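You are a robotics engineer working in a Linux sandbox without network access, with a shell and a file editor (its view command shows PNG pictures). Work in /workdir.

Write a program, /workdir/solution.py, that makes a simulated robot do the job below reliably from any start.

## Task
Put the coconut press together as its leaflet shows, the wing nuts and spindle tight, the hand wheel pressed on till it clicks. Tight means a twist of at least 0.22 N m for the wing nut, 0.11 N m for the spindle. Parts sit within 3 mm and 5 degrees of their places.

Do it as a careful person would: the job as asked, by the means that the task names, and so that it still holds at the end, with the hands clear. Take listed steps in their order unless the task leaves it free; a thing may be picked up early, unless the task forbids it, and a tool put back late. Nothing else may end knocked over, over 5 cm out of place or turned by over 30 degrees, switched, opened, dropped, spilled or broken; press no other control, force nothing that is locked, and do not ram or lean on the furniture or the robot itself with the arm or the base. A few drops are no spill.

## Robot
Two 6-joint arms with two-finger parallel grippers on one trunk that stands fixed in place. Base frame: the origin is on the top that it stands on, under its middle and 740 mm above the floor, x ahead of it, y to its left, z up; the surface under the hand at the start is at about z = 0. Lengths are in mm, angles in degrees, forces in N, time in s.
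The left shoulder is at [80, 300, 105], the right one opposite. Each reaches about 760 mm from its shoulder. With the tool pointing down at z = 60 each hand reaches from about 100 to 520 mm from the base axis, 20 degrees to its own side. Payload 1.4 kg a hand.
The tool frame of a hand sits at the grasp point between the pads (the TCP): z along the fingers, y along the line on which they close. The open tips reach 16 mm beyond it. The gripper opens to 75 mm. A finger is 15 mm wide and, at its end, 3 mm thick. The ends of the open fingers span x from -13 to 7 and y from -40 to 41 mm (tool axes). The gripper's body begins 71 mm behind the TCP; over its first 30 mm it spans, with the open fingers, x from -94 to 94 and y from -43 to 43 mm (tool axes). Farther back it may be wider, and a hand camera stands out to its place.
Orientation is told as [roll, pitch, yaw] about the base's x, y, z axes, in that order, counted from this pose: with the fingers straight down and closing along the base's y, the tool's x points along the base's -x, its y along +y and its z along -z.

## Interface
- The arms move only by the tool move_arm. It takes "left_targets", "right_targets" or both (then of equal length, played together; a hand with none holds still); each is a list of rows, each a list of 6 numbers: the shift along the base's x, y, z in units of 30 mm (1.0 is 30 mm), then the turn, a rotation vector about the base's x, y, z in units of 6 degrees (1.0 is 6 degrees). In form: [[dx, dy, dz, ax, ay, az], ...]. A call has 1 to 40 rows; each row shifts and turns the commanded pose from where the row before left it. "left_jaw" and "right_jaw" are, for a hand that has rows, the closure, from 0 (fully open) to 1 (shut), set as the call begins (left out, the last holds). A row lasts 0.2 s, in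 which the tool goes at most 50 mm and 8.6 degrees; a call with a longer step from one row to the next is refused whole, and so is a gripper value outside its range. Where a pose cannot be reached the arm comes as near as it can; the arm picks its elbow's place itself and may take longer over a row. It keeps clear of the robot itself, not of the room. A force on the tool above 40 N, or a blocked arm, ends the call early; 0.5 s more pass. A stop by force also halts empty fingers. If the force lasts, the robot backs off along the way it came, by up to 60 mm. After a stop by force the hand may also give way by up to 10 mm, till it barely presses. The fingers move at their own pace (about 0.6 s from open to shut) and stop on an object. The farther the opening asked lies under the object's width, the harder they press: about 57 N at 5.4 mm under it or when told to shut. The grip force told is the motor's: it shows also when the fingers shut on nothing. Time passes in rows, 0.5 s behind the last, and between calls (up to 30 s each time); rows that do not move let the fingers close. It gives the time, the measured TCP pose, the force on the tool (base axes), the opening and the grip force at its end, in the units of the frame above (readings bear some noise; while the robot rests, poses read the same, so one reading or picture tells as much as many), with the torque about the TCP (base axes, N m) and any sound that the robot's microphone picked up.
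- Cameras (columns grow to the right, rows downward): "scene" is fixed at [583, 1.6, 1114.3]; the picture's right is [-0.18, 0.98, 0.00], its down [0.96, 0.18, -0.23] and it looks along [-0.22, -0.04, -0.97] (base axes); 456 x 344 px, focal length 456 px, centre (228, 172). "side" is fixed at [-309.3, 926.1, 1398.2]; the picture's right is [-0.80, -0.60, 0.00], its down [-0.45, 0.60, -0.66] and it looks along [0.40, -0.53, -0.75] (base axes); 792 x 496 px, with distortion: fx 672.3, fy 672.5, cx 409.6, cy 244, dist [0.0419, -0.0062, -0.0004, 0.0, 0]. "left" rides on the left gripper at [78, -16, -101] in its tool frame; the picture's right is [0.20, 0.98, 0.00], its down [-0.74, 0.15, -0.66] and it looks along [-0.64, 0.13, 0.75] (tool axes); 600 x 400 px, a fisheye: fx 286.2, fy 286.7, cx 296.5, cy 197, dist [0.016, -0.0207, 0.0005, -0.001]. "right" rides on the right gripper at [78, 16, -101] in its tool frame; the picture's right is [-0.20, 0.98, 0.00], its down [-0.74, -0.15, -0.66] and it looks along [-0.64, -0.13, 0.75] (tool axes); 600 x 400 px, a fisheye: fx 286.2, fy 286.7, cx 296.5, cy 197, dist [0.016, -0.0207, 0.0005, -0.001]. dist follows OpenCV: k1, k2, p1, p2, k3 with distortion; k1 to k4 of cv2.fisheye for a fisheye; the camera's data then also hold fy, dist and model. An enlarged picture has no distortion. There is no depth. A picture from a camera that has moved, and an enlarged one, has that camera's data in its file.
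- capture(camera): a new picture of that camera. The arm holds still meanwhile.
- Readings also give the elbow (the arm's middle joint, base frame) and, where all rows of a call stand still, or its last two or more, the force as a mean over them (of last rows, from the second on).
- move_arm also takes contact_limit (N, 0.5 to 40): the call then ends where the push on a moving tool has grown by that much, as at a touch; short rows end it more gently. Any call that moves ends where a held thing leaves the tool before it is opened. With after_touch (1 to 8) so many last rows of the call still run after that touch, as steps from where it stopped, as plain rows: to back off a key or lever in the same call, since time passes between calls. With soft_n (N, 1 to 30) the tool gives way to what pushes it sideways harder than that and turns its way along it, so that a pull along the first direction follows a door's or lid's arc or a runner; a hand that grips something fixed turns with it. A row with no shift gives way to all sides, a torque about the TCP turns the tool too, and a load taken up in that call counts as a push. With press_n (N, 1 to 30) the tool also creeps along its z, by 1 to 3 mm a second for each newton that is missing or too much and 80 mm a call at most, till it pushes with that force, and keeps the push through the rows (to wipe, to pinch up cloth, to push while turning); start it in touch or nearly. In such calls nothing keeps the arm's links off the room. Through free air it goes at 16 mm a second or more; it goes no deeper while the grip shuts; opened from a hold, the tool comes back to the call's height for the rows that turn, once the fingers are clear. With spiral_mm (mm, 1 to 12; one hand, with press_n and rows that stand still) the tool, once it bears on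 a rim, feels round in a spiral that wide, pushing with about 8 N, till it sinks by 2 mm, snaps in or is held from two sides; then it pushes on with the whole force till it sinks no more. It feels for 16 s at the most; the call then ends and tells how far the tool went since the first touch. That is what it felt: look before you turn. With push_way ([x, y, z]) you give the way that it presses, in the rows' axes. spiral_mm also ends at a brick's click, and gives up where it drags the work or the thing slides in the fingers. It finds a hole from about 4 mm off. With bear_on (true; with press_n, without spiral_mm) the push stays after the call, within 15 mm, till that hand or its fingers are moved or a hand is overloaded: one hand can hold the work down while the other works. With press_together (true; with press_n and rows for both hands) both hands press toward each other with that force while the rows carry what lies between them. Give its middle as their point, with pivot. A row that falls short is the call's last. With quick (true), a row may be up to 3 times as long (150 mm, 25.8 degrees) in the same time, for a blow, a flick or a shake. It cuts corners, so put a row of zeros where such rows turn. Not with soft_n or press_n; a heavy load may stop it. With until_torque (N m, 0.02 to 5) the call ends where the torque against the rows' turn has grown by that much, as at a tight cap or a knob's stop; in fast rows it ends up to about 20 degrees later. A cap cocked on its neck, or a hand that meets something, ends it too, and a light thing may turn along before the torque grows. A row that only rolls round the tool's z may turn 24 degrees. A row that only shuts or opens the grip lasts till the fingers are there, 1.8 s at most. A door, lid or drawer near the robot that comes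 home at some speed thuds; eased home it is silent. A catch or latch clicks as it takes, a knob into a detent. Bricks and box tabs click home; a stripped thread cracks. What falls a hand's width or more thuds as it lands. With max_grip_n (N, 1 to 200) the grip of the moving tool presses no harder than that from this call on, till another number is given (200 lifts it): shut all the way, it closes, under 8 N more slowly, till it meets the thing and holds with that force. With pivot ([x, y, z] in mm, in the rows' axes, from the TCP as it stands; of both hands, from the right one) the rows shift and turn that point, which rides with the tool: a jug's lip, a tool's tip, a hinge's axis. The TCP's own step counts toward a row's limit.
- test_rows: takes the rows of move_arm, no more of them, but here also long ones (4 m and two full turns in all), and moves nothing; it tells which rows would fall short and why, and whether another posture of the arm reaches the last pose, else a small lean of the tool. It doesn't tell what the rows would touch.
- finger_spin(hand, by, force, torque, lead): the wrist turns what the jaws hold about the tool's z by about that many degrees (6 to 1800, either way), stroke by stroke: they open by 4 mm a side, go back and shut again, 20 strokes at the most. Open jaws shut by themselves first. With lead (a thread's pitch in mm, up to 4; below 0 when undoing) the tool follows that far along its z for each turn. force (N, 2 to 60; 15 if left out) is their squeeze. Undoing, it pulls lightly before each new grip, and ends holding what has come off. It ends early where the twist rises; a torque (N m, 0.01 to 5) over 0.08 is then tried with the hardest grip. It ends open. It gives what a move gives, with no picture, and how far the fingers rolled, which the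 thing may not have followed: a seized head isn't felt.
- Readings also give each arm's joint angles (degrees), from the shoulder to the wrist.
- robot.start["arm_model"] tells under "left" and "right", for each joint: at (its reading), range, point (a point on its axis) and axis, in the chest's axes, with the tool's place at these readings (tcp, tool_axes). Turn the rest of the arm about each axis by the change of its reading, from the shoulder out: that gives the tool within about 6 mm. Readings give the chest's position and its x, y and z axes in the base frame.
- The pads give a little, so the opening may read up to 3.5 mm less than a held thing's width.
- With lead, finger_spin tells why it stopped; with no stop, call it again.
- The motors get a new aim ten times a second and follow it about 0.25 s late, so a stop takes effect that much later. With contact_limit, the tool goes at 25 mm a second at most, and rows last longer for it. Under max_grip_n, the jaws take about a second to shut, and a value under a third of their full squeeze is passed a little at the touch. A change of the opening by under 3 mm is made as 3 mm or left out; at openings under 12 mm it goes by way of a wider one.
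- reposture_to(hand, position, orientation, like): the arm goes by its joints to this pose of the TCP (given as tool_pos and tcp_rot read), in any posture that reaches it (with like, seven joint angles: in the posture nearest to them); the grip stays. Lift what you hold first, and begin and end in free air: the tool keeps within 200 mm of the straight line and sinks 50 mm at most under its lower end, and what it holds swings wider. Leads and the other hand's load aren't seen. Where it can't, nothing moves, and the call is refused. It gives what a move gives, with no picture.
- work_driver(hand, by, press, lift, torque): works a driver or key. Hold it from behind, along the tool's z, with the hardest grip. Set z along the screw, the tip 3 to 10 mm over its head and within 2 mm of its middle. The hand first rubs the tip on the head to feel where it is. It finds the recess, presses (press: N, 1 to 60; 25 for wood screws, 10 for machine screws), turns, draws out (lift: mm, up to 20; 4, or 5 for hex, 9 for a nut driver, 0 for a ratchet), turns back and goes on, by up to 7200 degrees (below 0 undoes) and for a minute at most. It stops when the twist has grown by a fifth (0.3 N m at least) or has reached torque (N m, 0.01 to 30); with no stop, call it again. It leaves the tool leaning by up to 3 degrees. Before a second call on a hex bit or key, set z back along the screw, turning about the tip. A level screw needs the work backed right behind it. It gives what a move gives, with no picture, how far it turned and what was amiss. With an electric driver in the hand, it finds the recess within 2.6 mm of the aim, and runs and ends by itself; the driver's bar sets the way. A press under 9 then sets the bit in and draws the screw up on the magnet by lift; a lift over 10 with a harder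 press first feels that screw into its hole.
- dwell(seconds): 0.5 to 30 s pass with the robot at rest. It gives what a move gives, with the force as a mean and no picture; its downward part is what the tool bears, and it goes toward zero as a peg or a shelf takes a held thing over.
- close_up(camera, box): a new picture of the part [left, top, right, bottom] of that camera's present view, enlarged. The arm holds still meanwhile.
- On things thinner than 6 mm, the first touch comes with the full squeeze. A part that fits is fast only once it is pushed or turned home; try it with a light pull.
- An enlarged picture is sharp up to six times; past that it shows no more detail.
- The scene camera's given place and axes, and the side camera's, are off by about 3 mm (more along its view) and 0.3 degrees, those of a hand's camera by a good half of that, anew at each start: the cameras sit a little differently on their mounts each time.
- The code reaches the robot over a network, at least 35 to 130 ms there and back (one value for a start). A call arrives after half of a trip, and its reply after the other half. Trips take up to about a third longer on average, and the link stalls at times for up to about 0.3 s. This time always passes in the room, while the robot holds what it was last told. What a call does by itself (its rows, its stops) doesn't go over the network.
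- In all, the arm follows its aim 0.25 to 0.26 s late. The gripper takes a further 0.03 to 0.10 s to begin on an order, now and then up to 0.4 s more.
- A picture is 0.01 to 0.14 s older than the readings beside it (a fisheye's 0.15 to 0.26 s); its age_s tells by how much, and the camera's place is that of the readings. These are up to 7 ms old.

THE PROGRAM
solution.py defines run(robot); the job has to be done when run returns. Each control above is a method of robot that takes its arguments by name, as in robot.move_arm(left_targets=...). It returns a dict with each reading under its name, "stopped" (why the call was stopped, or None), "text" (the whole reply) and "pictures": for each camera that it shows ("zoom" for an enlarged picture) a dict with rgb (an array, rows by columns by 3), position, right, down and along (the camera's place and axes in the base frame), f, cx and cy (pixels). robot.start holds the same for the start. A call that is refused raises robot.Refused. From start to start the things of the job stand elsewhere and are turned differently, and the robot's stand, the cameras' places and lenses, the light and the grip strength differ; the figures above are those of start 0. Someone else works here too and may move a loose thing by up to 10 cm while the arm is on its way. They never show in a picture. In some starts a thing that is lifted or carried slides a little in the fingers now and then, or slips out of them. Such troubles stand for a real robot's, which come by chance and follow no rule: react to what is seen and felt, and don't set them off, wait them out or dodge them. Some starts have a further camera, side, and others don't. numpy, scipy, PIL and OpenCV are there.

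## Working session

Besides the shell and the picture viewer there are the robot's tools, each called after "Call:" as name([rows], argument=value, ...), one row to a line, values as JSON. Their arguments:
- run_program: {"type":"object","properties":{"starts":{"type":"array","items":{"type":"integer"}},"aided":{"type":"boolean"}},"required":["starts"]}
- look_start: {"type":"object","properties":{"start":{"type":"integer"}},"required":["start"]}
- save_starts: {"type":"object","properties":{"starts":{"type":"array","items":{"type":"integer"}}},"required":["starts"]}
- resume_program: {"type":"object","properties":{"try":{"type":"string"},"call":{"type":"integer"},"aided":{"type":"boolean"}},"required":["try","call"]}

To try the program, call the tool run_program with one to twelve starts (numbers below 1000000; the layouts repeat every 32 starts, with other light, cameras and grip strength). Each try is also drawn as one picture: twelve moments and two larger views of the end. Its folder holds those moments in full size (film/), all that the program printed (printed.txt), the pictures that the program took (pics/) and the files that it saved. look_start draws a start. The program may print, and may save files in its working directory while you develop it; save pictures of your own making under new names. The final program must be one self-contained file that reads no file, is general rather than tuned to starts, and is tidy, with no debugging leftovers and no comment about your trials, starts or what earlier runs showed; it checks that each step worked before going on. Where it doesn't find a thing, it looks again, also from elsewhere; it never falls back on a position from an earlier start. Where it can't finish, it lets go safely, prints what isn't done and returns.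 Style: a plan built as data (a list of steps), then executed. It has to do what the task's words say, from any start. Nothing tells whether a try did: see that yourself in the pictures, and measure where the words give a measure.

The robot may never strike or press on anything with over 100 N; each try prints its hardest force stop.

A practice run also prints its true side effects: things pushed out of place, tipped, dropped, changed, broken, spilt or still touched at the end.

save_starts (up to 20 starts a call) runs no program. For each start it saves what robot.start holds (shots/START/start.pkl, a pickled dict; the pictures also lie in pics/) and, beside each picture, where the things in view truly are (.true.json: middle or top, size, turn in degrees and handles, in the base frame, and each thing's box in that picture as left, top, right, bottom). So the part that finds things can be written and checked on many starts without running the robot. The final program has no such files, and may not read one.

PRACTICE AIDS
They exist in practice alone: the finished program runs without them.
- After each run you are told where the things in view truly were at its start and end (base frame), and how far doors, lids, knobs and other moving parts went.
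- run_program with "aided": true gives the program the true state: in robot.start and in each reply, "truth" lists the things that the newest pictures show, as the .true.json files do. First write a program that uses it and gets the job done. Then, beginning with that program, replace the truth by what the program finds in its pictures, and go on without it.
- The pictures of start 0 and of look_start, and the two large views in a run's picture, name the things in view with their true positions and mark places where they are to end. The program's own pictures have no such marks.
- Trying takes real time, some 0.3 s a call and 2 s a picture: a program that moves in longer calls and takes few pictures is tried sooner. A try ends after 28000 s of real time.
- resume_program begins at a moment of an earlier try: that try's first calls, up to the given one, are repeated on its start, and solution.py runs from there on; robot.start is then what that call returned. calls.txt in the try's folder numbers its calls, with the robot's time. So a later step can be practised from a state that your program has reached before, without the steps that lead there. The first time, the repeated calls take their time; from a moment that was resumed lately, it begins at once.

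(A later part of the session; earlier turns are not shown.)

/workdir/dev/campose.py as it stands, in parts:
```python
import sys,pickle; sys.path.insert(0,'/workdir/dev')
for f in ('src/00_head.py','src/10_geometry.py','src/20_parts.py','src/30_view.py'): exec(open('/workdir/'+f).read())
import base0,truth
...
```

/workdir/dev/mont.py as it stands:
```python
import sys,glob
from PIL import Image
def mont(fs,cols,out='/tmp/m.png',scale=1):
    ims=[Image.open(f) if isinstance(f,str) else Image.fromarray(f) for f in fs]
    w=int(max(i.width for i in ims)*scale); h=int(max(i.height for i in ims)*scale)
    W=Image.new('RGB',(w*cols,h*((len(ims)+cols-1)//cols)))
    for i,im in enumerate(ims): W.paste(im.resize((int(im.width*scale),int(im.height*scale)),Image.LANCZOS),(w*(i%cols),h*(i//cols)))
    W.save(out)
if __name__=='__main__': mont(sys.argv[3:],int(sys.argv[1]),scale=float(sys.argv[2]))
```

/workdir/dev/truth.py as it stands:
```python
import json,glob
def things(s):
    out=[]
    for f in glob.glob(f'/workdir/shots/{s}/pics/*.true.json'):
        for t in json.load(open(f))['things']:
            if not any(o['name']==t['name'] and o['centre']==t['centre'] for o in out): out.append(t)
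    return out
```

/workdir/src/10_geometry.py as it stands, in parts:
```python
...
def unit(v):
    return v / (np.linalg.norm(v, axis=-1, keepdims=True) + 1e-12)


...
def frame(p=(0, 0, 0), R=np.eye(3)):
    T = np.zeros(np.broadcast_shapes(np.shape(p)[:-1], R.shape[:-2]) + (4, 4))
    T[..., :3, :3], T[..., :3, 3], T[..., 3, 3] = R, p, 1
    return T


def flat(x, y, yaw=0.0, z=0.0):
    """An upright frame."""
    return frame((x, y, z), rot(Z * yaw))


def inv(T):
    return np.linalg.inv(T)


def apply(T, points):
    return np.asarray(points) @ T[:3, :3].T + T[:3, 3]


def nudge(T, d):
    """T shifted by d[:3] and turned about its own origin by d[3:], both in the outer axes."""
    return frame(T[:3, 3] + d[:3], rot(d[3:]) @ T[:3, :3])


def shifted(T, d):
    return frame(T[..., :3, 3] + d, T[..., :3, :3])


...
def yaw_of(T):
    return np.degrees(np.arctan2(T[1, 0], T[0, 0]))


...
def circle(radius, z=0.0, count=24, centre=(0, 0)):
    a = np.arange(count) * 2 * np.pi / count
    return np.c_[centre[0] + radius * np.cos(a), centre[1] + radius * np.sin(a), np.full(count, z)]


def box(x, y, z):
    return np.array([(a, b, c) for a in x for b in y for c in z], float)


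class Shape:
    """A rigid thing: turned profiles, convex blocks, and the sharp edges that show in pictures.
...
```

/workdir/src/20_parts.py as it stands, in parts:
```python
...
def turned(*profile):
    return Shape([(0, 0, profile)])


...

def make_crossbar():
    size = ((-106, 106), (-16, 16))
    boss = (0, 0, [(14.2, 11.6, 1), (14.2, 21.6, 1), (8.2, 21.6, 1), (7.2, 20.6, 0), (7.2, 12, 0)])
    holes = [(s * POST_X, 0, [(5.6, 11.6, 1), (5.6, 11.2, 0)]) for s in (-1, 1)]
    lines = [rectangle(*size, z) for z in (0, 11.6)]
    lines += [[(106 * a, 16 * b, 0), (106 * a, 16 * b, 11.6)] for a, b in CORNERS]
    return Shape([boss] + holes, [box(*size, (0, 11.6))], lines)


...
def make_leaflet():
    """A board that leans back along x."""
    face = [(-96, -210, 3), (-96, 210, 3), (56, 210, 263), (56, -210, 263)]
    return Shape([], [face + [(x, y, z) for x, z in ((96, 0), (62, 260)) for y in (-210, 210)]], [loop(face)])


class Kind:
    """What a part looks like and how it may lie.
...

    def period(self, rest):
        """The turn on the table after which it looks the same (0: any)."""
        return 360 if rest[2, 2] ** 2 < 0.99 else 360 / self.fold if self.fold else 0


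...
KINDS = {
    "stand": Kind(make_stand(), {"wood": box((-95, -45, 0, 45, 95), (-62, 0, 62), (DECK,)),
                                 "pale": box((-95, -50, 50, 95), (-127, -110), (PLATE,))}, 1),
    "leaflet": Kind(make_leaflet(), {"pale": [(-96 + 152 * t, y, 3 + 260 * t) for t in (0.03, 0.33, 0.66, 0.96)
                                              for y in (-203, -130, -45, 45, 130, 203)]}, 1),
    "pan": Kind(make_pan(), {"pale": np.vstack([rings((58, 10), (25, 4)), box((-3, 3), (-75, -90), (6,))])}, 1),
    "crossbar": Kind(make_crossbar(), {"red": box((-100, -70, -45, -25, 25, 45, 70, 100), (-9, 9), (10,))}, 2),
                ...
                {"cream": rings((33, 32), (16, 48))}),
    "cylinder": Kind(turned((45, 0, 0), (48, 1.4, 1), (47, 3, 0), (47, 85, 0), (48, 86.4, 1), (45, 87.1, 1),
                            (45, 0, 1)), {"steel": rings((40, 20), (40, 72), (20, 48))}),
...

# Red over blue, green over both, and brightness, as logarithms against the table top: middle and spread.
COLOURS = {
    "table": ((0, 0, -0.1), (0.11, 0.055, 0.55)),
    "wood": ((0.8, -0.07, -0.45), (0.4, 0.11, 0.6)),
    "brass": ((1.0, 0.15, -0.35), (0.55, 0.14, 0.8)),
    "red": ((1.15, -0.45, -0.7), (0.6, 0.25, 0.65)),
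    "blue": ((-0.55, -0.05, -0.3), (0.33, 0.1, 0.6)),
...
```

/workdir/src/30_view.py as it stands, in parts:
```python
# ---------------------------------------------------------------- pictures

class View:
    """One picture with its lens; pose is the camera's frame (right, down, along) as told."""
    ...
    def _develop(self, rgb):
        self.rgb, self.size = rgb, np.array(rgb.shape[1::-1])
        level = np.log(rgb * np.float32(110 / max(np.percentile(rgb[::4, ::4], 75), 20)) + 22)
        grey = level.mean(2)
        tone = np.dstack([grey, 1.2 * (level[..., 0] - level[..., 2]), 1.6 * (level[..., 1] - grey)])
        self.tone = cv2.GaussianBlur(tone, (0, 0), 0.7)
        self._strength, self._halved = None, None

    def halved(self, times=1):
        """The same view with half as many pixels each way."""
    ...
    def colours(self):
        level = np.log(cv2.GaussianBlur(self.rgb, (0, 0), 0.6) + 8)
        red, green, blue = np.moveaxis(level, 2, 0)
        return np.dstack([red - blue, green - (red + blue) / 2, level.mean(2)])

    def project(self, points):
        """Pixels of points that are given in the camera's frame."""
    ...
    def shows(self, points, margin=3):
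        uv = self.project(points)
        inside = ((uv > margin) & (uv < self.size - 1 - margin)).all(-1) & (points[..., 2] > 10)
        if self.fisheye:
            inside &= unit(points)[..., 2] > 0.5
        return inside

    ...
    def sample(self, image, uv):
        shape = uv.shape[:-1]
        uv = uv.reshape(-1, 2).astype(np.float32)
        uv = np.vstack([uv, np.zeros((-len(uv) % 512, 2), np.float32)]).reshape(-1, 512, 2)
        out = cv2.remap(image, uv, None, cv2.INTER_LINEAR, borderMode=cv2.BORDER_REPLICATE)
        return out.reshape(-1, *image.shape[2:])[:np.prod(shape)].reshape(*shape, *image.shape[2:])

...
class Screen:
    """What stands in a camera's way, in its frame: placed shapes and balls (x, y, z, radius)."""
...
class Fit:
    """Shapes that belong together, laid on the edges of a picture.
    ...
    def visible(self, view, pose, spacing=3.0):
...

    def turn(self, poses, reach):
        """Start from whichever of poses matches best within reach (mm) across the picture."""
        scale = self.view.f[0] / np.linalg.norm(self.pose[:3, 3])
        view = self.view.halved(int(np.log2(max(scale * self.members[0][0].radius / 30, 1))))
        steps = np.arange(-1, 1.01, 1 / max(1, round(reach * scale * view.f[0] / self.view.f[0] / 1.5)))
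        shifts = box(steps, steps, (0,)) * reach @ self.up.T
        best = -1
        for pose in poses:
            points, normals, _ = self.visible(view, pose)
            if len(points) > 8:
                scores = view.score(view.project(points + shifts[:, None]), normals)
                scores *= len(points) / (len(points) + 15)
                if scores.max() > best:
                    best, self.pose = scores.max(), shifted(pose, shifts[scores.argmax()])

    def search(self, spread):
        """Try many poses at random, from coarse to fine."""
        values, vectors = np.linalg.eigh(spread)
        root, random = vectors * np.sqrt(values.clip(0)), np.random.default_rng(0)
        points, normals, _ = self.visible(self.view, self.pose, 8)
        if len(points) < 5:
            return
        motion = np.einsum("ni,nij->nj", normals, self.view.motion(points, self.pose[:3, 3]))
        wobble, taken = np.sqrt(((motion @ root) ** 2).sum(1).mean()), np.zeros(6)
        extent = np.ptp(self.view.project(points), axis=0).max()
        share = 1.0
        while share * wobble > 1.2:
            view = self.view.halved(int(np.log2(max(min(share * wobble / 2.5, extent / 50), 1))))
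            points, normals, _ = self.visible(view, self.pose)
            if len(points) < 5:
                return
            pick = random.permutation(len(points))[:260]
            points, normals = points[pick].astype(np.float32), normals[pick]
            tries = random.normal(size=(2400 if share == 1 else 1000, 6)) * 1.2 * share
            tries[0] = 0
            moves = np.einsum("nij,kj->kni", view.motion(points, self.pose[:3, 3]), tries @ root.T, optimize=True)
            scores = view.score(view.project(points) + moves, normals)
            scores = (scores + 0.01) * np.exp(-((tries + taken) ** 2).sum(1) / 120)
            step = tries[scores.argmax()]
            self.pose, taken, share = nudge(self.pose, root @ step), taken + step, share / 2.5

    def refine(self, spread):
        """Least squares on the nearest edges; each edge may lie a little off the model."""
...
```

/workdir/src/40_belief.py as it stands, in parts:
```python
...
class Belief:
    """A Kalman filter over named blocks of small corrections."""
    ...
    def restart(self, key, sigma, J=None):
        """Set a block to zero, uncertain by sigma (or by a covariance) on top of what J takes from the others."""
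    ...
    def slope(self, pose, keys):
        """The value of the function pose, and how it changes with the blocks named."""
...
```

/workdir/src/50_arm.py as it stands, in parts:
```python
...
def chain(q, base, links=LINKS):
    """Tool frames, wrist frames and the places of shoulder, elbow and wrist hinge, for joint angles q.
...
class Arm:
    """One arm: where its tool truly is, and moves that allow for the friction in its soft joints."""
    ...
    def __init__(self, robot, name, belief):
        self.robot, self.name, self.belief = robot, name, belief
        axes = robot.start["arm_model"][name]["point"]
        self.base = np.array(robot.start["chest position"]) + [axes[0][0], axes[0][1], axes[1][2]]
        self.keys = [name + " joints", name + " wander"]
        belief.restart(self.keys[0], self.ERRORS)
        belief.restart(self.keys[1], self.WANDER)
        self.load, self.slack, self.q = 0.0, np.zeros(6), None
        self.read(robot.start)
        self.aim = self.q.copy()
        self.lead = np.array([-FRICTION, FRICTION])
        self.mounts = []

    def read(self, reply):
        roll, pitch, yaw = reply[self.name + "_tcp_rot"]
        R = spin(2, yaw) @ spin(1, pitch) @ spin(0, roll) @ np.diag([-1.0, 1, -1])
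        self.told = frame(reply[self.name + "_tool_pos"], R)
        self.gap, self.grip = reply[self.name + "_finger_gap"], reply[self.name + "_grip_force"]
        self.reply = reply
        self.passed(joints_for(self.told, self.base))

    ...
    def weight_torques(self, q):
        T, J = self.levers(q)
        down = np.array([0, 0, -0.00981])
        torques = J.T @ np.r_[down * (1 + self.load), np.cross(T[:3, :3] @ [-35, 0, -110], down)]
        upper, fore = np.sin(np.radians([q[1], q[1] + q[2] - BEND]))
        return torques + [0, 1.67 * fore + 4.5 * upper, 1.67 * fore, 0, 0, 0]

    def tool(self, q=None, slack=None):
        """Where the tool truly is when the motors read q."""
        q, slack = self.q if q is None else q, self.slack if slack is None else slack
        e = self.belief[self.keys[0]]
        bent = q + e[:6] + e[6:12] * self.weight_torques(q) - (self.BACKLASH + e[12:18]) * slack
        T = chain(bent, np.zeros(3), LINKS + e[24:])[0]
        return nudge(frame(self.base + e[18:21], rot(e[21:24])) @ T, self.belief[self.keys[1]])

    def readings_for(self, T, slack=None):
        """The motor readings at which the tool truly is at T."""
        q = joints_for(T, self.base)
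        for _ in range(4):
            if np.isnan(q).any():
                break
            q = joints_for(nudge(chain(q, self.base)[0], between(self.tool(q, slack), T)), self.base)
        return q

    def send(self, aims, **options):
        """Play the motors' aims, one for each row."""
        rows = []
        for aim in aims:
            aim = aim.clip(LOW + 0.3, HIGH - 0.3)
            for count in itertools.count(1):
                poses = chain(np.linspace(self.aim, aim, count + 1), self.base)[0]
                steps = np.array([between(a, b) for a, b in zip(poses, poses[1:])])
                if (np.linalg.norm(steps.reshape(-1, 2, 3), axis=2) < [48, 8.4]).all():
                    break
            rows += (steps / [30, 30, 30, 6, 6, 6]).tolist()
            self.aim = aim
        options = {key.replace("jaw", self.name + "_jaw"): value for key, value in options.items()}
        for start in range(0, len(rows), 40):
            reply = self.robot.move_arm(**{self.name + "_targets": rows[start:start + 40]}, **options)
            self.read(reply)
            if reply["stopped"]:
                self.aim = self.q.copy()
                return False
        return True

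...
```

```bash
cd /workdir; python3 - <<'E'
s=open('src/30_view.py').read()
old=s[s.index("    def turn(self, poses, reach)"):s.index("    def search(self, spread)")]
new='''    def choose(self, poses, shifts):
        """Start from whichever of the poses matches best under one of the shifts."""
        size = self.members[0][0].radius * self.view.f[0] / np.linalg.norm(self.pose[:3, 3])
        view, best = self.view.halved(int(np.log2(max(size / 36, 1)))), -1
        for pose in poses:
            points, normals, _ = self.visible(view, pose)
            if len(points) > 8:
                scores = view.score(view.project(points + shifts[:, None]), normals) / (1 + 15 / len(points))
                if scores.max() > best:
                    best, self.pose = scores.max(), shifted(pose, shifts[scores.argmax()])

'''
s=s.replace(old,new)
open('src/30_view.py','w').write(s)

s=open('src/40_belief.py').read()
s+='''

class Thing:
    """Something with a pose: in the room, or on a parent that carries it along."""

    def __init__(self, belief, name, kind=None):
        self.belief, self.name, self.kind = belief, name, kind
        self.shape = kind.shape if kind else None
        self.local = self.parent = self.rest = None

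    @property
    def known(self):
        return self.local is not None

    @property
    def keys(self):
        return [self.name] + (self.parent.keys if self.parent else [])

    def pose(self):
        T = nudge(self.local, self.belief[self.name])
        return self.parent.pose() @ T if self.parent else T

    def put(self, local, sigma, parent=None):
        self.local, self.parent = local, parent
        self.belief.restart(self.name, sigma)
        return self

    def hang_on(self, parent, sigma):
        """Change the parent; the pose stays, and gets less sure by sigma."""
        above = parent.pose if parent else frame
        local, J = self.belief.slope(lambda: inv(above()) @ self.pose(), self.keys + (parent.keys if parent else []))
        self.local, self.parent = local, parent
        self.belief.restart(self.name, sigma, J)

    def seen_from(self, other):
        """The pose in the other's frame, and its covariance."""
        T, J = self.belief.slope(lambda: inv(other.pose()) @ self.pose(), self.keys + other.keys)
        return T, J @ self.belief.P @ J.T
'''
open('src/40_belief.py','w').write(s)
E
cat > src/45_hand.py <<'E'
# ---------------------------------------------------------------- the robot's bulk, as balls (x, y, z, radius)

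FINGER = np.array([(14.5, -8, 6.5, 3), (4, -14, 7, 4), (-2, -19, 7, 5), (-22, -32, 8, 8.5), (-40, -48, 9, 15),
                   (-50, -94, 9, 20), (-63, -96, 9, 24)])          # z, x from, x to, thickness


def finger_balls():
    """The finger on the +y side of shut jaws."""
    balls = []
    for z in (14.5, 11.5, 8, 4, 0, -5, -11, -18, -26, -35, -46, -60):
        low, high, thick = (np.interp(-z, -FINGER[:, 0], FINGER[:, k]) for k in (1, 2, 3))
        r = thick / 2
        count = int(np.ceil((high - low - thick) / max(thick, 4))) + 1
        balls += [(x, r, z, r) for x in np.linspace(low + r, high - r, count)]
    return np.array(balls)


def row_of_balls(a, b, radius, count):
    return np.c_[np.linspace(a, b, count), np.full(count, radius)]


FINGER_BALLS = finger_balls()
PALM_BALLS = np.vstack([np.c_[box((-82, -56, -30, -4), (-33, -11, 11, 33), (-84,)), np.full(16, 16)],
                        row_of_balls((-44, 0, -110), (-44, 0, -166), 32, 3), [(-82, 0, -110, 16)]])
WRIST_BALLS = np.array([(-40, 0, -5, 38), (-72, 0, 0, 38), (-45, 0, -45, 34), (0, 0, -74, 42)])


def placed(T, balls):
    """Balls carried by a frame, or by each of several."""
    centres = balls[:, :3] @ np.swapaxes(T[..., :3, :3], -1, -2) + T[..., None, :3, 3]
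    return np.concatenate([centres, np.broadcast_to(balls[:, 3:], centres.shape[:-1] + (1,))], -1)


def hand_balls(gap):
    finger = FINGER_BALLS + [0, gap / 2, 0, 0]
    return np.vstack([finger, finger * [1, -1, 1, 1], PALM_BALLS])


def make_fingers():
    """The edges of the open fingers that the hand's camera sees."""
    outer = ((8.2, 39.0, 12), (6.4, 42.5, -2), (9.3, 46.1, -24), (9.2, 54.5, -44))
    inner = ((-7, 37.5, 12), (-18.6, 37.5, -2), (-31.6, 37.5, -22), (-44, 37.5, -40))
    lines = [[(x, side * y, z) for x, y, z in line] for side in (-1, 1) for line in (outer, inner)]
    return Shape([], [box((-94, 6), (-43, 43), (-100, -71))], lines)
E
python3 - <<'E'
s=open('/workdir/src/50_arm.py').read()
s=s.replace("        self.load, self.slack, self.q = 0.0, np.zeros(6), None\n","        self.slack, self.q, self.held = np.zeros(6), None, None\n")
s=s.replace("        self.mounts = []\n",'''        self.camera = Thing(belief, name).put(inv(self.told) @ View(robot.start["pictures"][name]).pose,
                                              [1.8, 1.8, 1.8, 0.22, 0.22, 0.22], self)
        eye, along = self.camera.local[:3, 3], self.camera.local[:3, 2]
        self.camera_balls = np.vstack([row_of_balls((-15, 0, -120), eye - 15 * along, 8, 7),
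                                       [(*(eye - 12 * along), 21)]])
''')
s=s.replace("down * (1 + self.load)","down")
s=s.replace("    def tool(self, q=None, slack=None):","    def pose(self, q=None, slack=None):").replace("self.tool(q, slack)","self.pose(q, slack)")
s=s.replace("    def send(self, aims",'''    def true_joints(self):
        return self.q + self.belief[self.keys[0]][:6]

    def balls(self, q, gap):
        """The bulk of the arm for true joint angles q (one set or many)."""
        tool, wrist, (shoulder, elbow, hinge) = chain(q, self.base)
        links = [np.concatenate([a + (b - a) * t, np.full(a.shape[:-1] + (1,), 46)], -1)
                 for a, b in ((shoulder, elbow), (elbow, hinge)) for t in (0.2, 0.4, 0.6, 0.8, 1)]
        return np.concatenate([placed(tool, np.vstack([hand_balls(gap), self.camera_balls])),
                               placed(wrist, WRIST_BALLS), np.stack(links, -2)], -2)

    def bulk(self):
        """The bulk of the arm as it stands, but for the hand's camera."""
        hand = hand_balls(self.gap)
        return np.vstack([placed(self.pose(), hand), self.balls(self.true_joints(), self.gap)[len(hand):]])

    def send(self, aims''')
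open('/workdir/src/50_arm.py','w').write(s)
E
cat > /workdir/src/60_world.py <<'E'
# ---------------------------------------------------------------- the things on the table, and looking at them

CELL = 4.0
AREA = np.stack(np.meshgrid(np.arange(-80, 800, CELL), np.arange(-800, 760, CELL), indexing="ij"), -1)
ARM_FOOT = Shape([(0, 0, [(0, 0, 0), (52, 0, 0), (52, 150, 0), (0, 150, 0)])], [box((-38, 38), (-102, 102), (0, 12))])
MAST = turned((0, 0, 0), (50, 0, 0), (50, 90, 0), (32, 100, 0), (32, 500, 0), (0, 500, 0))


class Survey:
    """A whole picture, read for where on the table each colour lies."""

    def __init__(self, view, eye, shapes, balls):
        self.view, self.eye, self.back = view, eye, inv(eye)
        self.open = np.ones(view.size[::-1], np.uint8)
        self._pixels, self._maps = {}, {}
        centres = apply(self.back, balls[:, :3])
        for centre, radius in zip(centres, balls[:, 3]):
            if np.linalg.norm(centre) > 1.6 * radius:
                across = unit(np.cross(centre, X))
                self.cover(centre + circle(radius + 1, 0, 10)[:, :2] @ [across, unit(np.cross(centre, across))])
        for shape, pose in shapes:
            self.cover_shape(shape, pose)
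        self.colours = view.colours()
        uv, inside = self.pixels(0)
        top = view.sample(self.colours, uv[inside & (view.sample(self.open, uv) > 0)][::5])
        self.usable = len(top) > 100
        if self.usable:
            self.colours -= np.median(top[(top[:, 0] < np.percentile(top[:, 0], 12) + 0.1)], axis=0)

    def cover(self, points):
        points = points[unit(points)[:, 2] > 0.2]
        if len(points) > 2:
            outline = self.view.project(points).clip(-4000, 4000).round().astype(np.int32)
            cv2.fillConvexPoly(self.open, cv2.convexHull(outline), 0)
            self._maps.clear()

    def cover_shape(self, shape, pose):
        for piece in shape.pieces:
            self.cover(apply(self.back @ pose, piece))

    def pixels(self, z):
        if z not in self._pixels:
            points = apply(self.back, np.dstack([AREA, np.full(AREA.shape[:2], z)])).astype(np.float32)
            self._pixels[z] = self.view.project(points).astype(np.float32), self.view.shows(points, 1)
        return self._pixels[z]

    def map(self, colour, z):
        """For each cell at height z, how much it shows the colour (None: whether it is in sight)."""
        if (colour, z) not in self._maps:
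            share = self.open.astype(np.float32)
            if colour:
                middle, spread = COLOURS[colour]
                share *= np.exp(-(((self.colours - middle) / spread) ** 4).sum(2))
            uv, inside = self.pixels(z)
            self._maps[colour, z] = cv2.remap(share, uv, None, cv2.INTER_LINEAR) * inside
        return self._maps[colour, z]

    def mean(self, colour, points):
        """For each cell as the origin, the mean of the colour's map at the points."""
        total, (rows, columns) = np.zeros(AREA.shape[:2], np.float32), AREA.shape[:2]
        for i, j, k in np.round(points / [CELL, CELL, 8]).astype(int):
            total[max(-i, 0):rows - max(i, 0), max(-j, 0):columns - max(j, 0)] += \
                self.map(colour, 8.0 * k)[max(i, 0):rows - max(-i, 0), max(j, 0):columns - max(-j, 0)]
        return total / len(points)

    def likely(self, kind, rest, count):
        """The places where the colours suit a part best: (score, x, y, yaw)."""
        period, best, yaws = kind.period(rest), 0, 0
        for yaw in np.arange(0, period, np.clip(900 / kind.shape.radius, 5, 22.5)) if period > 60 else [0]:
            T = flat(0, 0, yaw) @ rest
            foot = cv2.convexHull(apply(T, kind.shape.corners)[:, :2].astype(np.float32))[:, 0]
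            foot = np.vstack([foot, (foot + np.roll(foot, 1, 0)) / 2])
            foot = foot[np.linspace(0, len(foot) - 1, min(len(foot), 16)).astype(int)]
            around = np.c_[foot + 9 * unit(foot - foot.mean(0)), np.zeros(len(foot))]
            score = 0.25 + 0.75 * (self.mean("table", around) + 0.1) / (self.mean(None, around) + 0.25)
            for colour, points in kind.colours:
                points = apply(T, points)
                score = score * self.mean(colour, points) / (0.6 * self.mean(None, points) + 0.4)
            best, yaws = np.maximum(best, score), np.where(score > best, yaw, yaws)
        best, found = cv2.GaussianBlur(best, (0, 0), 0.8), []
        for _ in range(count):
            at = np.unravel_index(best.argmax(), best.shape)
            found.append((best[at], *AREA[at], yaws[at]))
            best[np.linalg.norm(AREA - AREA[at], axis=2) < max(0.6 * kind.shape.radius, 25)] = 0
        return found


class World:
    FLOOR = np.diag(np.square([0.12, 0.12, 0.2, 0.06, 0.06, 0.06]))

    def __init__(self, robot):
        self.robot, self.belief = robot, Belief()
        self.arms = [Arm(robot, name, self.belief) for name in ("left", "right")]
        self.fixed = [Thing(self.belief, name).put(View(picture).pose, [3.5, 3.5, 5, 0.35, 0.35, 0.35])
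                      for name, picture in robot.start["pictures"].items() if name in ("scene", "side")]
        self.lenses = {name: View(picture) for name, picture in robot.start["pictures"].items()}
        self.things = {name: Thing(self.belief, name, KINDS[name.split()[-1]]) for name in
                       ("stand", "leaflet", "pan", "crossbar", "piston", "sieve", "bag", "cylinder", "block",
                        "beaker", "wheel", "first nut", "second nut", "spindle")}
        self.fixtures = [(ARM_FOOT, flat(*arm.base[:2])) for arm in self.arms] + [(MAST, flat(0, 0))]

    def __getitem__(self, name):
        return self.things[name]

    def shapes(self, but=()):
        return self.fixtures + [(thing.shape, thing.pose()) for thing in self.things.values()
                                if thing.known and thing not in but]

    def screen(self, camera, but):
        back = inv(camera.pose())
        balls = placed(back, np.vstack([arm.bulk() for arm in self.arms]))
        balls = balls[np.linalg.norm(balls[:, :3], axis=1) > 1.5 * balls[:, 3]]
        balls[:, 3] = 1.2 * balls[:, 3] + 1
        return Screen([(shape, back @ pose) for shape, pose in self.shapes(but)], balls)

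    def picture(self, camera, points=None):
        """A new picture: the whole view, or a close-up of the points. None if they are out of view."""
        if points is None:
            return View(self.robot.capture(camera=camera.name)["pictures"][camera.name])
        lens, points = self.lenses[camera.name], apply(inv(camera.pose()), points)
        points = points[lens.shows(points, 0)]
        if len(points) < 2:
            return None
        uv = lens.project(points)
        shape = np.ones(2) if lens.fisheye else lens.size / lens.size.min()
        least = max(120 * lens.f[0] / np.linalg.norm(points.mean(0)), lens.size.min() / 6)
        half = np.minimum(max(least, *(1.15 * np.ptp(uv, axis=0) / shape)) * shape, lens.size) / 2
        if lens.fisheye and half[0] > 150:
            return self.picture(camera)
        middle = ((uv.min(0) + uv.max(0)) / 2).clip(half, lens.size - half)
        corners = np.r_[middle - half, middle + half].round().astype(int).tolist()
        return View(self.robot.close_up(camera=camera.name, box=corners)["pictures"]["zoom"])

    def fit(self, view, camera, thing, company=()):
        pose, spread = thing.seen_from(camera)
        members = [(other.shape, inv(thing.pose()) @ other.pose()) for other in (thing, *company)]
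        fit = Fit(view, members, pose, self.screen(camera, (thing, *company)))
        fit.search(spread)
        fit.refine(spread)
        return fit

    def learn(self, camera, thing, fit, loose=1.0):
        self.belief.learn(lambda: inv(camera.pose()) @ thing.pose(), thing.keys + camera.keys,
                          fit.pose, fit.H, fit.pull, self.FLOOR * loose ** 2)

    def survey(self, camera, view=None):
        return Survey(view or self.picture(camera), camera.pose(), self.shapes(),
                      np.vstack([arm.bulk() for arm in self.arms]))

    def stand_up(self, thing, rest, x, y, yaw, sigma):
        """Take a thing to lie on the table there."""
        thing.rest = rest
        thing.put(flat(x, y, yaw) @ rest, [sigma, sigma, 0.2, 0.15, 0.15, 1.5 * sigma * (thing.kind.period(rest) > 0)])

    def examine(self, camera, thing, rest, x, y, yaw):
        """Look closely at a place where the thing may be; gives the fit, or None."""
        back, period = inv(camera.pose()), thing.kind.period(rest)
        view = self.picture(camera, np.vstack([apply(flat(x, y, yaw + turn) @ rest, 1.1 * thing.shape.corners)
                                               for turn in (0, 90 * (thing.shape.radius < 100))]))
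        if view is None:
            return None
        turns = np.arange(0, period, 7.5) if thing.shape.radius < 100 else np.arange(-10, 10.1, 2.5)
        poses = [back @ flat(x, y, yaw + turn) @ rest for turn in (turns if period else [0])]
        steps = np.linspace(-1, 1, 11) * np.clip(thing.shape.radius / 4, 8, 20)
        fit = Fit(view, [(thing.shape, frame())], poses[0], self.screen(camera, (thing,)))
        fit.choose(poses, box(steps, steps, (0,)) @ back[:3, :3].T)
        T = camera.pose() @ fit.pose @ inv(rest)
        place = (rest, T[0, 3], T[1, 3], yaw_of(T))
        self.stand_up(thing, *place, 2.5)
        fit = self.fit(view, camera, thing)
        thing.local = None
        return fit, place

    def find(self, camera, things):
        """Search the camera's whole view for things whose place is not known."""
        survey = self.survey(camera)
        for thing in things if survey.usable else ():
            places = sorted(((score, k, *place) for k, rest in enumerate(thing.kind.rests)
                             for score, *place in survey.likely(thing.kind, rest, 3)), reverse=True)
            best = None
            for score, k, *place in places:
                if score < max(0.2, 0.6 * places[0][0]):
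                    break
                found = self.examine(camera, thing, thing.kind.rests[k], *place)
                if found:
                    trace("examine", camera.name, thing.name, score, found[0].match, found[0].count, found[1][1:], fit=found[0])
                    merit = score * found[0].match ** 2
                    if found[0].match > 0.5 and (best is None or merit > best[0]):
                        best = (merit, *found)
            if best:
                self.stand_up(thing, *best[2], 2.5)
                self.learn(camera, thing, best[1])
                survey.cover_shape(thing.shape, thing.pose())
        return survey
E
cat > /workdir/dev/lib.py <<'E'
import sys,pickle,glob,time; sys.path.insert(0,'/workdir/dev')
for f in sorted(glob.glob('/workdir/src/*.py')): exec(compile(open(f).read(),f,'exec'))
import truth
from mont import mont
np.set_printoptions(precision=2,suppress=True,linewidth=220)
NM={'press stand':'stand','drip pan':'pan','sieve disc':'sieve','pulp bag':'bag','press cylinder':'cylinder','piston':'piston','enamel beaker':'beaker','spindle block':'block','wing nut':'nut','crossbar':'crossbar','hand wheel':'wheel','spindle':'spindle','press leaflet':'leaflet'}
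def truepose(t):
    if t['name']=='press leaflet': return flat(*t['centre'][:2],t['yaw']+90)
    return flat(*t['centre'][:2],t['yaw'])@frame((0,{'press stand':29.25,'drip pan':16}.get(t['name'],0),0))
def trace(*a,**k): pass
class Fake:
    Refused=Exception
    def __init__(s,start): s.start=start
    def capture(s,camera): return {'pictures':{camera:s.start['pictures'][camera]}}
def start(s): return pickle.load(open(f'/workdir/shots/{s}/start.pkl','rb'))
E
cat > /workdir/dev/c_stage1.py <<'E'
from lib import *
import collections
R=collections.defaultdict(list); t0=time.time()
for s in range(32):
    w=World(Fake(start(s)))
    for cam in w.fixed[:int(sys.argv[1])]:
        sv=w.survey(cam); TR=truth.things(s)
        for name,th in w.things.items():
            k=name.split()[-1]; tr=[truepose(t) for t in TR if NM.get(t['name'])==k]
            c=sv.likely(th.kind,th.kind.rests[0],3)
            if name=='second nut': tr=[T for T in tr if T is not used and np.abs(T-used).max()>1] 
            if not tr:
                if k in('leaflet','block') and c[0][0]>.3: sv.cover_shape(th.shape,flat(*c[0][1:]))
                R[name].append((s,cam.name,-2,c[0][0],0,0,c[0][1:])); continue
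            d=np.array([[np.hypot(*(T[:2,3]-p[1:3])) for T in tr] for p in c]); i,j=np.unravel_index(d.argmin(),d.shape); ok=d.min()<(25 if k=='leaflet' else 14)
            if ok: i=int(np.argmax(d.min(1)<(25 if k=='leaflet' else 14))); j=d[i].argmin()
            used=tr[j]; pts=np.vstack([p for _,p in th.kind.colours]); P=apply(sv.back@used,pts); vis=(sv.view.shows(P)*sv.view.sample(sv.open,sv.view.project(P))).mean()
            R[name].append((s,cam.name,i if ok else -1,c[i][0] if ok else c[0][0],vis,d.min(),c[1][0] if i==0 else c[0][0]))
            sv.cover_shape(th.shape,used@(th.kind.rests[0] if k=='spindle' else frame()))
print(time.time()-t0)
for n,r in R.items():
    g=[a for a in r if a[2]==0]; print('%-10s first %d score p10 %.2f med %.2f next p90 %.2f err max %.0f'%(n,len(g),*np.percentile([a[3] for a in g],[10,50]),np.percentile([a[6] for a in g],90),max(a[5] for a in g)),
      ' '.join('%d%s:%d/%.2f/v%.1f'%(a[0],a[1][1],*a[2:5]) for a in r if a[2] not in(0,-2) and a[4]>.45), 'hidden',[round(float(a[3]),2) for a in r if a[2]==-1 and a[4]<=.45 and a[3]>.3])
print([(a[0],round(float(a[3]),2),*[int(b) for b in a[6]]) for a in R['leaflet'] if a[2]==-2][:24])
E
cd /workdir/dev; python3 c_stage1.py 1
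```

```text
63.24927091598511
stand      first 27 score p10 0.50 med 0.66 next p90 0.31 err max 14 2c:-1/0.28/v0.8 10c:-1/0.36/v0.5 22c:-1/0.71/v1.0 23c:-1/0.34/v1.0 29c:-1/0.51/v1.0 hidden []Traceback (most recent call last):
  File "/workdir/dev/c_stage1.py", line 22, in <module>
    g=[a for a in r if a[2]==0]; print('%-10s first %d score p10 %.2f med %.2f next p90 %.2f err max %.0f'%(n,len(g),*np.percentile([a[3] for a in g],[10,50]),np.percentile([a[6] for a in g],90),max(a[5] for a in g)),
                                                                                                                      ~~~~~~~~~~~~~^^^^^^^^^^^^^^^^^^^^^^^^^^^
    return _quantile_unchecked(
        a, q, axis, out, overwrite_input, method, keepdims, weights)
    return _ureduce(a,
                    func=_quantile_ureduce_func,
    ...<5 lines>...
                    overwrite_input=overwrite_input,
                    method=method)
    r = func(a, **kwargs)
    result = _quantile(arr,
                       quantiles=q,
    ...<2 lines>...
                       out=out,
                       weights=wgt)
    slices_having_nans = np.isnan(arr[-1, ...])
                                  ~~~^^^^^^^^^
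IndexError: index -1 is out of bounds for axis 0 with size 0
```

```bash
cd /workdir/dev; python3 - <<'E'
s=open('c_stage1.py').read()
s=s.replace("g=[a for a in r if a[2]==0]; print","g=[a for a in r if a[2]==0] or [a for a in r if a[2]==-1]; print").replace("ok=d.min()<(25 if k=='leaflet' else 14)","lim={'leaflet':40,'stand':30}.get(k,14); ok=d.min()<lim").replace("(25 if k=='leaflet' else 14)","lim")
s=s.replace("'%d%s:%d/%.2f/v%.1f'%(a[0],a[1][1],*a[2:5])","'%d%s:%d/%.2f/v%.1f/%.0f'%(a[0],a[1][1],*a[2:6])")
open('c_stage1.py','w').write(s)
E
python3 c_stage1.py 1 2>&1 | tail -16
```

```text
63.17740607261658
stand      first 30 score p10 0.46 med 0.66 next p90 0.31 err max 19 10c:-1/0.36/v0.5/32 23c:-1/0.34/v1.0/57 hidden []
leaflet    first 7 score p10 0.62 med 0.65 next p90 0.73 err max 658 5c:2/0.61/v0.8/35 6c:-1/0.67/v0.9/95 14c:-1/0.58/v1.0/342 16c:-1/0.65/v1.0/75 17c:-1/0.65/v1.0/83 18c:2/0.55/v0.9/26 19c:-1/0.74/v1.0/658 25c:-1/0.64/v0.9/108 30c:-1/0.72/v0.9/102 31c:1/0.66/v0.8/23 hidden []
pan        first 22 score p10 0.63 med 0.75 next p90 0.60 err max 14 10c:-1/0.72/v1.0/17 19c:-1/0.48/v0.7/35 20c:-1/0.60/v1.0/480 28c:-1/0.71/v1.0/15 29c:-1/0.76/v1.0/15 hidden [0.54, 0.59, 0.58, 0.62]
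crossbar   first 29 score p10 0.43 med 0.57 next p90 0.37 err max 13 2c:-1/0.35/v0.9/24 hidden []
piston     first 27 score p10 0.53 med 0.70 next p90 0.51 err max 12 13c:-1/0.52/v0.5/17 22c:-1/0.50/v0.9/20 hidden [0.4]
sieve      first 25 score p10 0.56 med 0.66 next p90 0.46 err max 14 22c:-1/0.73/v1.0/14 hidden [0.4, 0.31, 0.32, 0.45]
bag        first 23 score p10 0.49 med 0.62 next p90 0.49 err max 13 14c:2/0.40/v0.8/12 15c:-1/0.57/v0.7/14 22c:-1/0.48/v0.7/21 hidden [0.41, 0.36, 0.35, 0.4, 0.4]
cylinder   first 9 score p10 0.45 med 0.52 next p90 0.55 err max 13 7c:-1/0.59/v1.0/19 11c:1/0.58/v1.0/2 12c:-1/0.48/v1.0/464 20c:-1/0.52/v1.0/19 22c:-1/0.56/v1.0/27 23c:-1/0.45/v1.0/20 24c:-1/0.61/v1.0/22 25c:-1/0.60/v0.9/45 26c:2/0.47/v0.8/6 27c:-1/0.51/v0.5/34 28c:-1/0.62/v1.0/23 29c:-1/0.59/v1.0/27 hidden [0.39, 0.39, 0.45, 0.45, 0.4, 0.45, 0.44, 0.54, 0.37, 0.44]
block      first 19 score p10 0.48 med 0.60 next p90 0.43 err max 13 2c:-1/0.49/v1.0/15 hidden [0.5]
beaker     first 22 score p10 0.72 med 0.80 next p90 0.62 err max 12 15c:-1/0.71/v1.0/17 19c:-1/0.61/v1.0/229 25c:1/0.60/v0.8/10 28c:-1/0.55/v0.5/254 29c:-1/0.59/v0.8/435 30c:-1/0.79/v1.0/15 hidden [0.59, 0.52, 0.53, 0.57]
wheel      first 24 score p10 0.59 med 0.70 next p90 0.49 err max 13 12c:1/0.34/v1.0/12 hidden [0.44, 0.38, 0.49, 0.5, 0.53, 0.49, 0.32]
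first nut  first 24 score p10 0.34 med 0.44 next p90 0.46 err max 12 10c:-1/0.34/v0.5/805 17c:-1/0.29/v0.5/823 22c:1/0.41/v1.0/9 26c:1/0.41/v1.0/9 hidden [0.42, 0.39]
second nut first 9 score p10 0.38 med 0.44 next p90 0.35 err max 9 10c:-1/0.34/v1.0/1089 12c:1/0.29/v1.0/8 13c:-1/0.32/v1.0/14 18c:-1/0.29/v0.9/944 20c:-1/0.39/v1.0/194 22c:-1/0.59/v1.0/438 23c:-1/0.42/v1.0/747 25c:-1/0.29/v1.0/950 26c:-1/0.42/v1.0/710 29c:-1/0.39/v1.0/699 30c:1/0.26/v0.8/5 hidden [0.36, 0.3, 0.39]
spindle    first 10 score p10 0.73 med 0.77 next p90 0.77 err max 9 2c:-1/0.66/v1.0/19 5c:-1/0.77/v1.0/565 7c:-1/0.74/v1.0/619 15c:-1/0.76/v1.0/702 16c:-1/0.83/v1.0/713 17c:-1/0.80/v1.0/811 18c:-1/0.76/v1.0/483 19c:-1/0.76/v1.0/14 21c:-1/0.78/v1.0/919 22c:-1/0.68/v1.0/505 24c:-1/0.77/v1.0/654 25c:2/0.70/v1.0/2 29c:1/0.72/v1.0/11 30c:-1/0.81/v1.0/837 hidden [0.76, 0.76, 0.81, 0.78, 0.76, 0.76, 0.76, 0.81]
[(0, 0.75, 12, 28, 0), (1, 0.63, 728, 140, 200), (2, 0.74, 704, 336, 200), (3, 0.62, 620, -40, 215), (4, 0.63, 728, 316, 200), (7, 0.7, 704, 244, 180), (8, 0.76, -8, -284, 5), (9, 0.7, 604, -24, 150), (10, 0.68, 636, 36, 155), (11, 0.74, 704, 176, 180), (12, 0.66, -36, 408, 0), (13, 0.72, 496, -36, 160), (15, 0.64, 624, 264, 155), (20, 0.62, 4, -668, 155), (21, 0.7, -32, -300, 0), (22, 0.67, 520, -20, 170), (23, 0.57, 632, -100, 210), (24, 0.63, 504, -556, 100), (26, 0.72, -32, 280, 0), (27, 0.64, 616, -24, 155), (28, 0.62, 644, -72, 260), (29, 0.61, 16, -704, 170)]
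```

```bash
cd /workdir; python3 - <<'E'
s=open('src/60_world.py').read()
old=s[s.index("            T = flat(0, 0, yaw) @ rest\n"):s.index("            best, yaws = np.maximum")]
new='''            T, score = flat(0, 0, yaw), self.top
            for colour, points in kind.marks(rest):
                points = apply(T, points)
                if colour == "table":
                    score = score * ((self.mean(colour, points) + 0.12) / (self.mean(None, points) + 0.2)) ** 2
                else:
                    score = score * self.mean(colour, points) / (0.6 * self.mean(None, points) + 0.4)
'''
s=s.replace(old,new)
s=s.replace('''        self.usable = len(top) > 100
        if self.usable:
            self.colours -= np.median(top[(top[:, 0] < np.percentile(top[:, 0], 12) + 0.1)], axis=0)
''','''        self.top = np.zeros(AREA.shape[:2], np.uint8)
        if len(top) > 100:
            self.colours[..., :3] -= np.median(top[(top[:, 0] < np.percentile(top[:, 0], 12) + 0.1), :3], axis=0)
            bare = ndimage.binary_opening(self.map("table", 0) > 0.6, iterations=3)
            labels, _ = ndimage.label(bare)
            cells = np.argwhere(bare & (np.bincount(labels.ravel())[labels] > 400))
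            if len(cells):
                cv2.fillConvexPoly(self.top, cv2.convexHull(cells[:, ::-1].astype(np.int32)), 1)
''')
s=s.replace("things if survey.usable else ()","things")
s=s.replace("steps = np.linspace(-1, 1, 11) * np.clip(thing.shape.radius / 4, 8, 20)","steps = np.linspace(-1, 1, 15 if period else 25) * np.clip(0.45 * thing.shape.radius, 12, 32)")
open('src/60_world.py','w').write(s)

s=open('src/30_view.py').read()
s=s.replace('''        return np.dstack([red - blue, green - (red + blue) / 2, level.mean(2)])
''','''        grey = level.mean(2)
        detail = cv2.blur(np.abs(grey - cv2.blur(grey, (5, 5))).clip(0, 0.12), (13, 13))
        return np.dstack([red - blue, green - (red + blue) / 2, grey, detail])
''')
open('src/30_view.py','w').write(s)

s=open('src/20_parts.py').read()
s=s.replace('''    def period(self, rest):''','''    def marks(self, rest):
        """The coloured points of the part lying at rest, and points of the table around it."""
        marks = [(name, apply(rest, points)) for name, points in self.colours]
        if all(name != "table" for name, _ in marks):
            z = marks[0][1][:, 2].mean()
            foot, ways = apply(rest, self.shape.corners)[:, :2], circle(1, 0, 16)[:, :2]
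            foot = foot[(ways @ foot.T).argmax(1)] + (6 + z / 2) * ways
            foot = np.vstack([foot, (foot + np.roll(foot, 1, 0)) / 2])
            run = np.cumsum(np.linalg.norm(foot - np.roll(foot, 1, 0), axis=1))
            marks.append(("table", np.c_[foot, np.full(len(foot), z)]))
        return marks

    def period(self, rest):''')
s=s.replace('''            foot = np.vstack([foot, (foot + np.roll(foot, 1, 0)) / 2])
            run = np.cumsum(np.linalg.norm(foot - np.roll(foot, 1, 0), axis=1))
            marks.append(("table", np.c_[foot, np.full(len(foot), z)]))
''','''            foot = np.vstack([foot, foot[:1]])
            run = np.r_[0, np.cumsum(np.linalg.norm(np.diff(foot, axis=0), axis=1))]
            at = np.arange(16) / 16 * run[-1]
            marks.append(("table", np.c_[np.interp(at, run, foot[:, 0]), np.interp(at, run, foot[:, 1]), [z] * 16]))
''')
old=s[s.index('    "leaflet": Kind('):s.index('    "pan": Kind(')]
new='''    "leaflet": Kind(make_leaflet(), {"print": [(-96 + 152 * t, y, 3 + 260 * t) for t in (0.1, 0.35, 0.6, 0.85)
                                               for y in (-180, -110, -35, 35, 110, 180)],
                                     "table": [(-108, y, 0) for y in range(-200, 201, 50)]
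                                     + [(-85, y, 0) for y in (-235, -225, 225, 235)]}, 1),
'''
s=s.replace(old,new)
s=s[:s.index("# Red over blue")]
s+='''# The middle and the spread of: red over blue, green over both and brightness (as logarithms,
# against the table top), and the amount of fine detail.
COLOURS = {
    "table": ((0, 0, -0.1, 0), (0.11, 0.055, 0.55, 1)),
    "wood": ((0.8, -0.07, -0.45, 0), (0.4, 0.11, 0.6, 1)),
    "brass": ((1.0, 0.15, -0.35, 0), (0.55, 0.14, 0.8, 1)),
    "red": ((1.15, -0.45, -0.7, 0), (0.6, 0.25, 0.65, 1)),
    "blue": ((-0.55, -0.05, -0.3, 0), (0.33, 0.1, 0.6, 1)),
    "pale": ((0.29, -0.045, 0.25, 0), (0.15, 0.06, 0.65, 1)),
    "cream": ((0.41, -0.02, 0.2, 0), (0.12, 0.05, 0.6, 1)),
    "grey": ((0.32, -0.04, -0.25, 0), (0.15, 0.06, 0.6, 1)),
    "black": ((0.26, -0.04, -1.15, 0), (0.18, 0.08, 0.5, 1)),
    "steel": ((0.08, -0.02, -0.75, 0.07), (0.18, 0.07, 0.55, 0.06)),
    "metal": ((0.23, -0.04, -0.25, 0.07), (0.15, 0.06, 0.95, 0.055)),
    "print": ((0.38, -0.04, 0, 0.07), (0.28, 0.12, 0.9, 0.052)),
}
'''
open('src/20_parts.py','w').write(s)
s=open('dev/c_stage1.py').read()
s=s.replace("lim={'leaflet':40,'stand':30}.get(k,14)","lim={'leaflet':40,'stand':35,'cylinder':30,'pan':30,'crossbar':35}.get(k,22)").replace("if not tr:","if k=='leaflet' and tr: tr=[T for T in tr]\n            if not tr:")
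open('dev/c_stage1.py','w').write(s)
E
cd dev; python3 c_stage1.py 1 2>&1 | tail -16
```

```text
70.15445351600647
stand      first 30 score p10 0.37 med 0.62 next p90 0.20 err max 28 10c:-1/0.24/v0.5/50 23c:-1/0.33/v1.0/55 hidden []
leaflet    first 9 score p10 0.71 med 0.74 next p90 0.56 err max 40 25c:-1/0.61/v0.8/109 hidden []
pan        first 28 score p10 0.48 med 0.63 next p90 0.41 err max 23 19c:1/0.33/v0.7/19 hidden [0.34, 0.38]
crossbar   first 32 score p10 0.23 med 0.47 next p90 0.35 err max 27  hidden []
piston     first 29 score p10 0.48 med 0.78 next p90 0.37 err max 16  hidden []
sieve      first 27 score p10 0.40 med 0.51 next p90 0.30 err max 16  hidden [0.39]
bag        first 26 score p10 0.45 med 0.67 next p90 0.43 err max 17 22c:-1/0.44/v0.7/24 hidden [0.4, 0.31]
cylinder   first 22 score p10 0.46 med 0.57 next p90 0.50 err max 20 25c:-1/0.41/v0.9/45 hidden [0.47, 0.36, 0.32, 0.33, 0.32, 0.34, 0.36]
block      first 21 score p10 0.44 med 0.63 next p90 0.26 err max 18  hidden []
beaker     first 27 score p10 0.53 med 0.81 next p90 0.41 err max 18 2c:1/0.38/v1.0/2 19c:1/0.43/v1.0/18 28c:-1/0.49/v0.5/357 hidden [0.33]
wheel      first 28 score p10 0.44 med 0.65 next p90 0.26 err max 16 25c:1/0.28/v1.0/6 hidden [0.36]
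first nut  first 26 score p10 0.32 med 0.44 next p90 0.45 err max 12 10c:1/0.24/v1.0/5 22c:1/0.36/v1.0/9 23c:1/0.32/v1.0/11 25c:1/0.08/v1.0/9 29c:2/0.20/v1.0/13 hidden []
second nut first 12 score p10 0.23 med 0.41 next p90 0.26 err max 12 10c:-1/0.27/v0.5/566 13c:1/0.22/v1.0/14 20c:1/0.26/v1.0/11 22c:-1/0.42/v1.0/427 26c:-1/0.34/v1.0/703 hidden [0.33, 0.35, 0.35]
spindle    first 22 score p10 0.58 med 0.68 next p90 0.56 err max 14 2c:-1/0.37/v1.0/242 22c:-1/0.47/v1.0/22 hidden [0.42, 0.62, 0.46, 0.38, 0.39, 0.55, 0.49, 0.5]
[(0, 0.66, 640, -24, 0), (1, 0.77, 576, -180, 0), (2, 0.59, 604, 12, 350), (3, 0.74, 640, -20, 5), (4, 0.77, 588, -76, 0), (7, 0.68, 636, -300, 5), (8, 0.6, 624, -8, 355), (9, 0.8, 608, -176, 355), (10, 0.76, 644, -132, 5), (11, 0.77, 588, -284, 0), (12, 0.69, 576, 20, 0), (13, 0.7, 544, -80, 0), (15, 0.69, 580, 108, 0), (20, 0.65, 596, -24, 0), (21, 0.73, 632, -128, 5), (22, 0.61, 536, -168, 5), (23, 0.74, 644, -12, 0), (24, 0.7, 640, -88, 5), (26, 0.74, 584, 28, 0), (27, 0.78, 616, -40, 0), (28, 0.73, 548, -48, 355), (29, 0.68, 600, -40, 0)]
```

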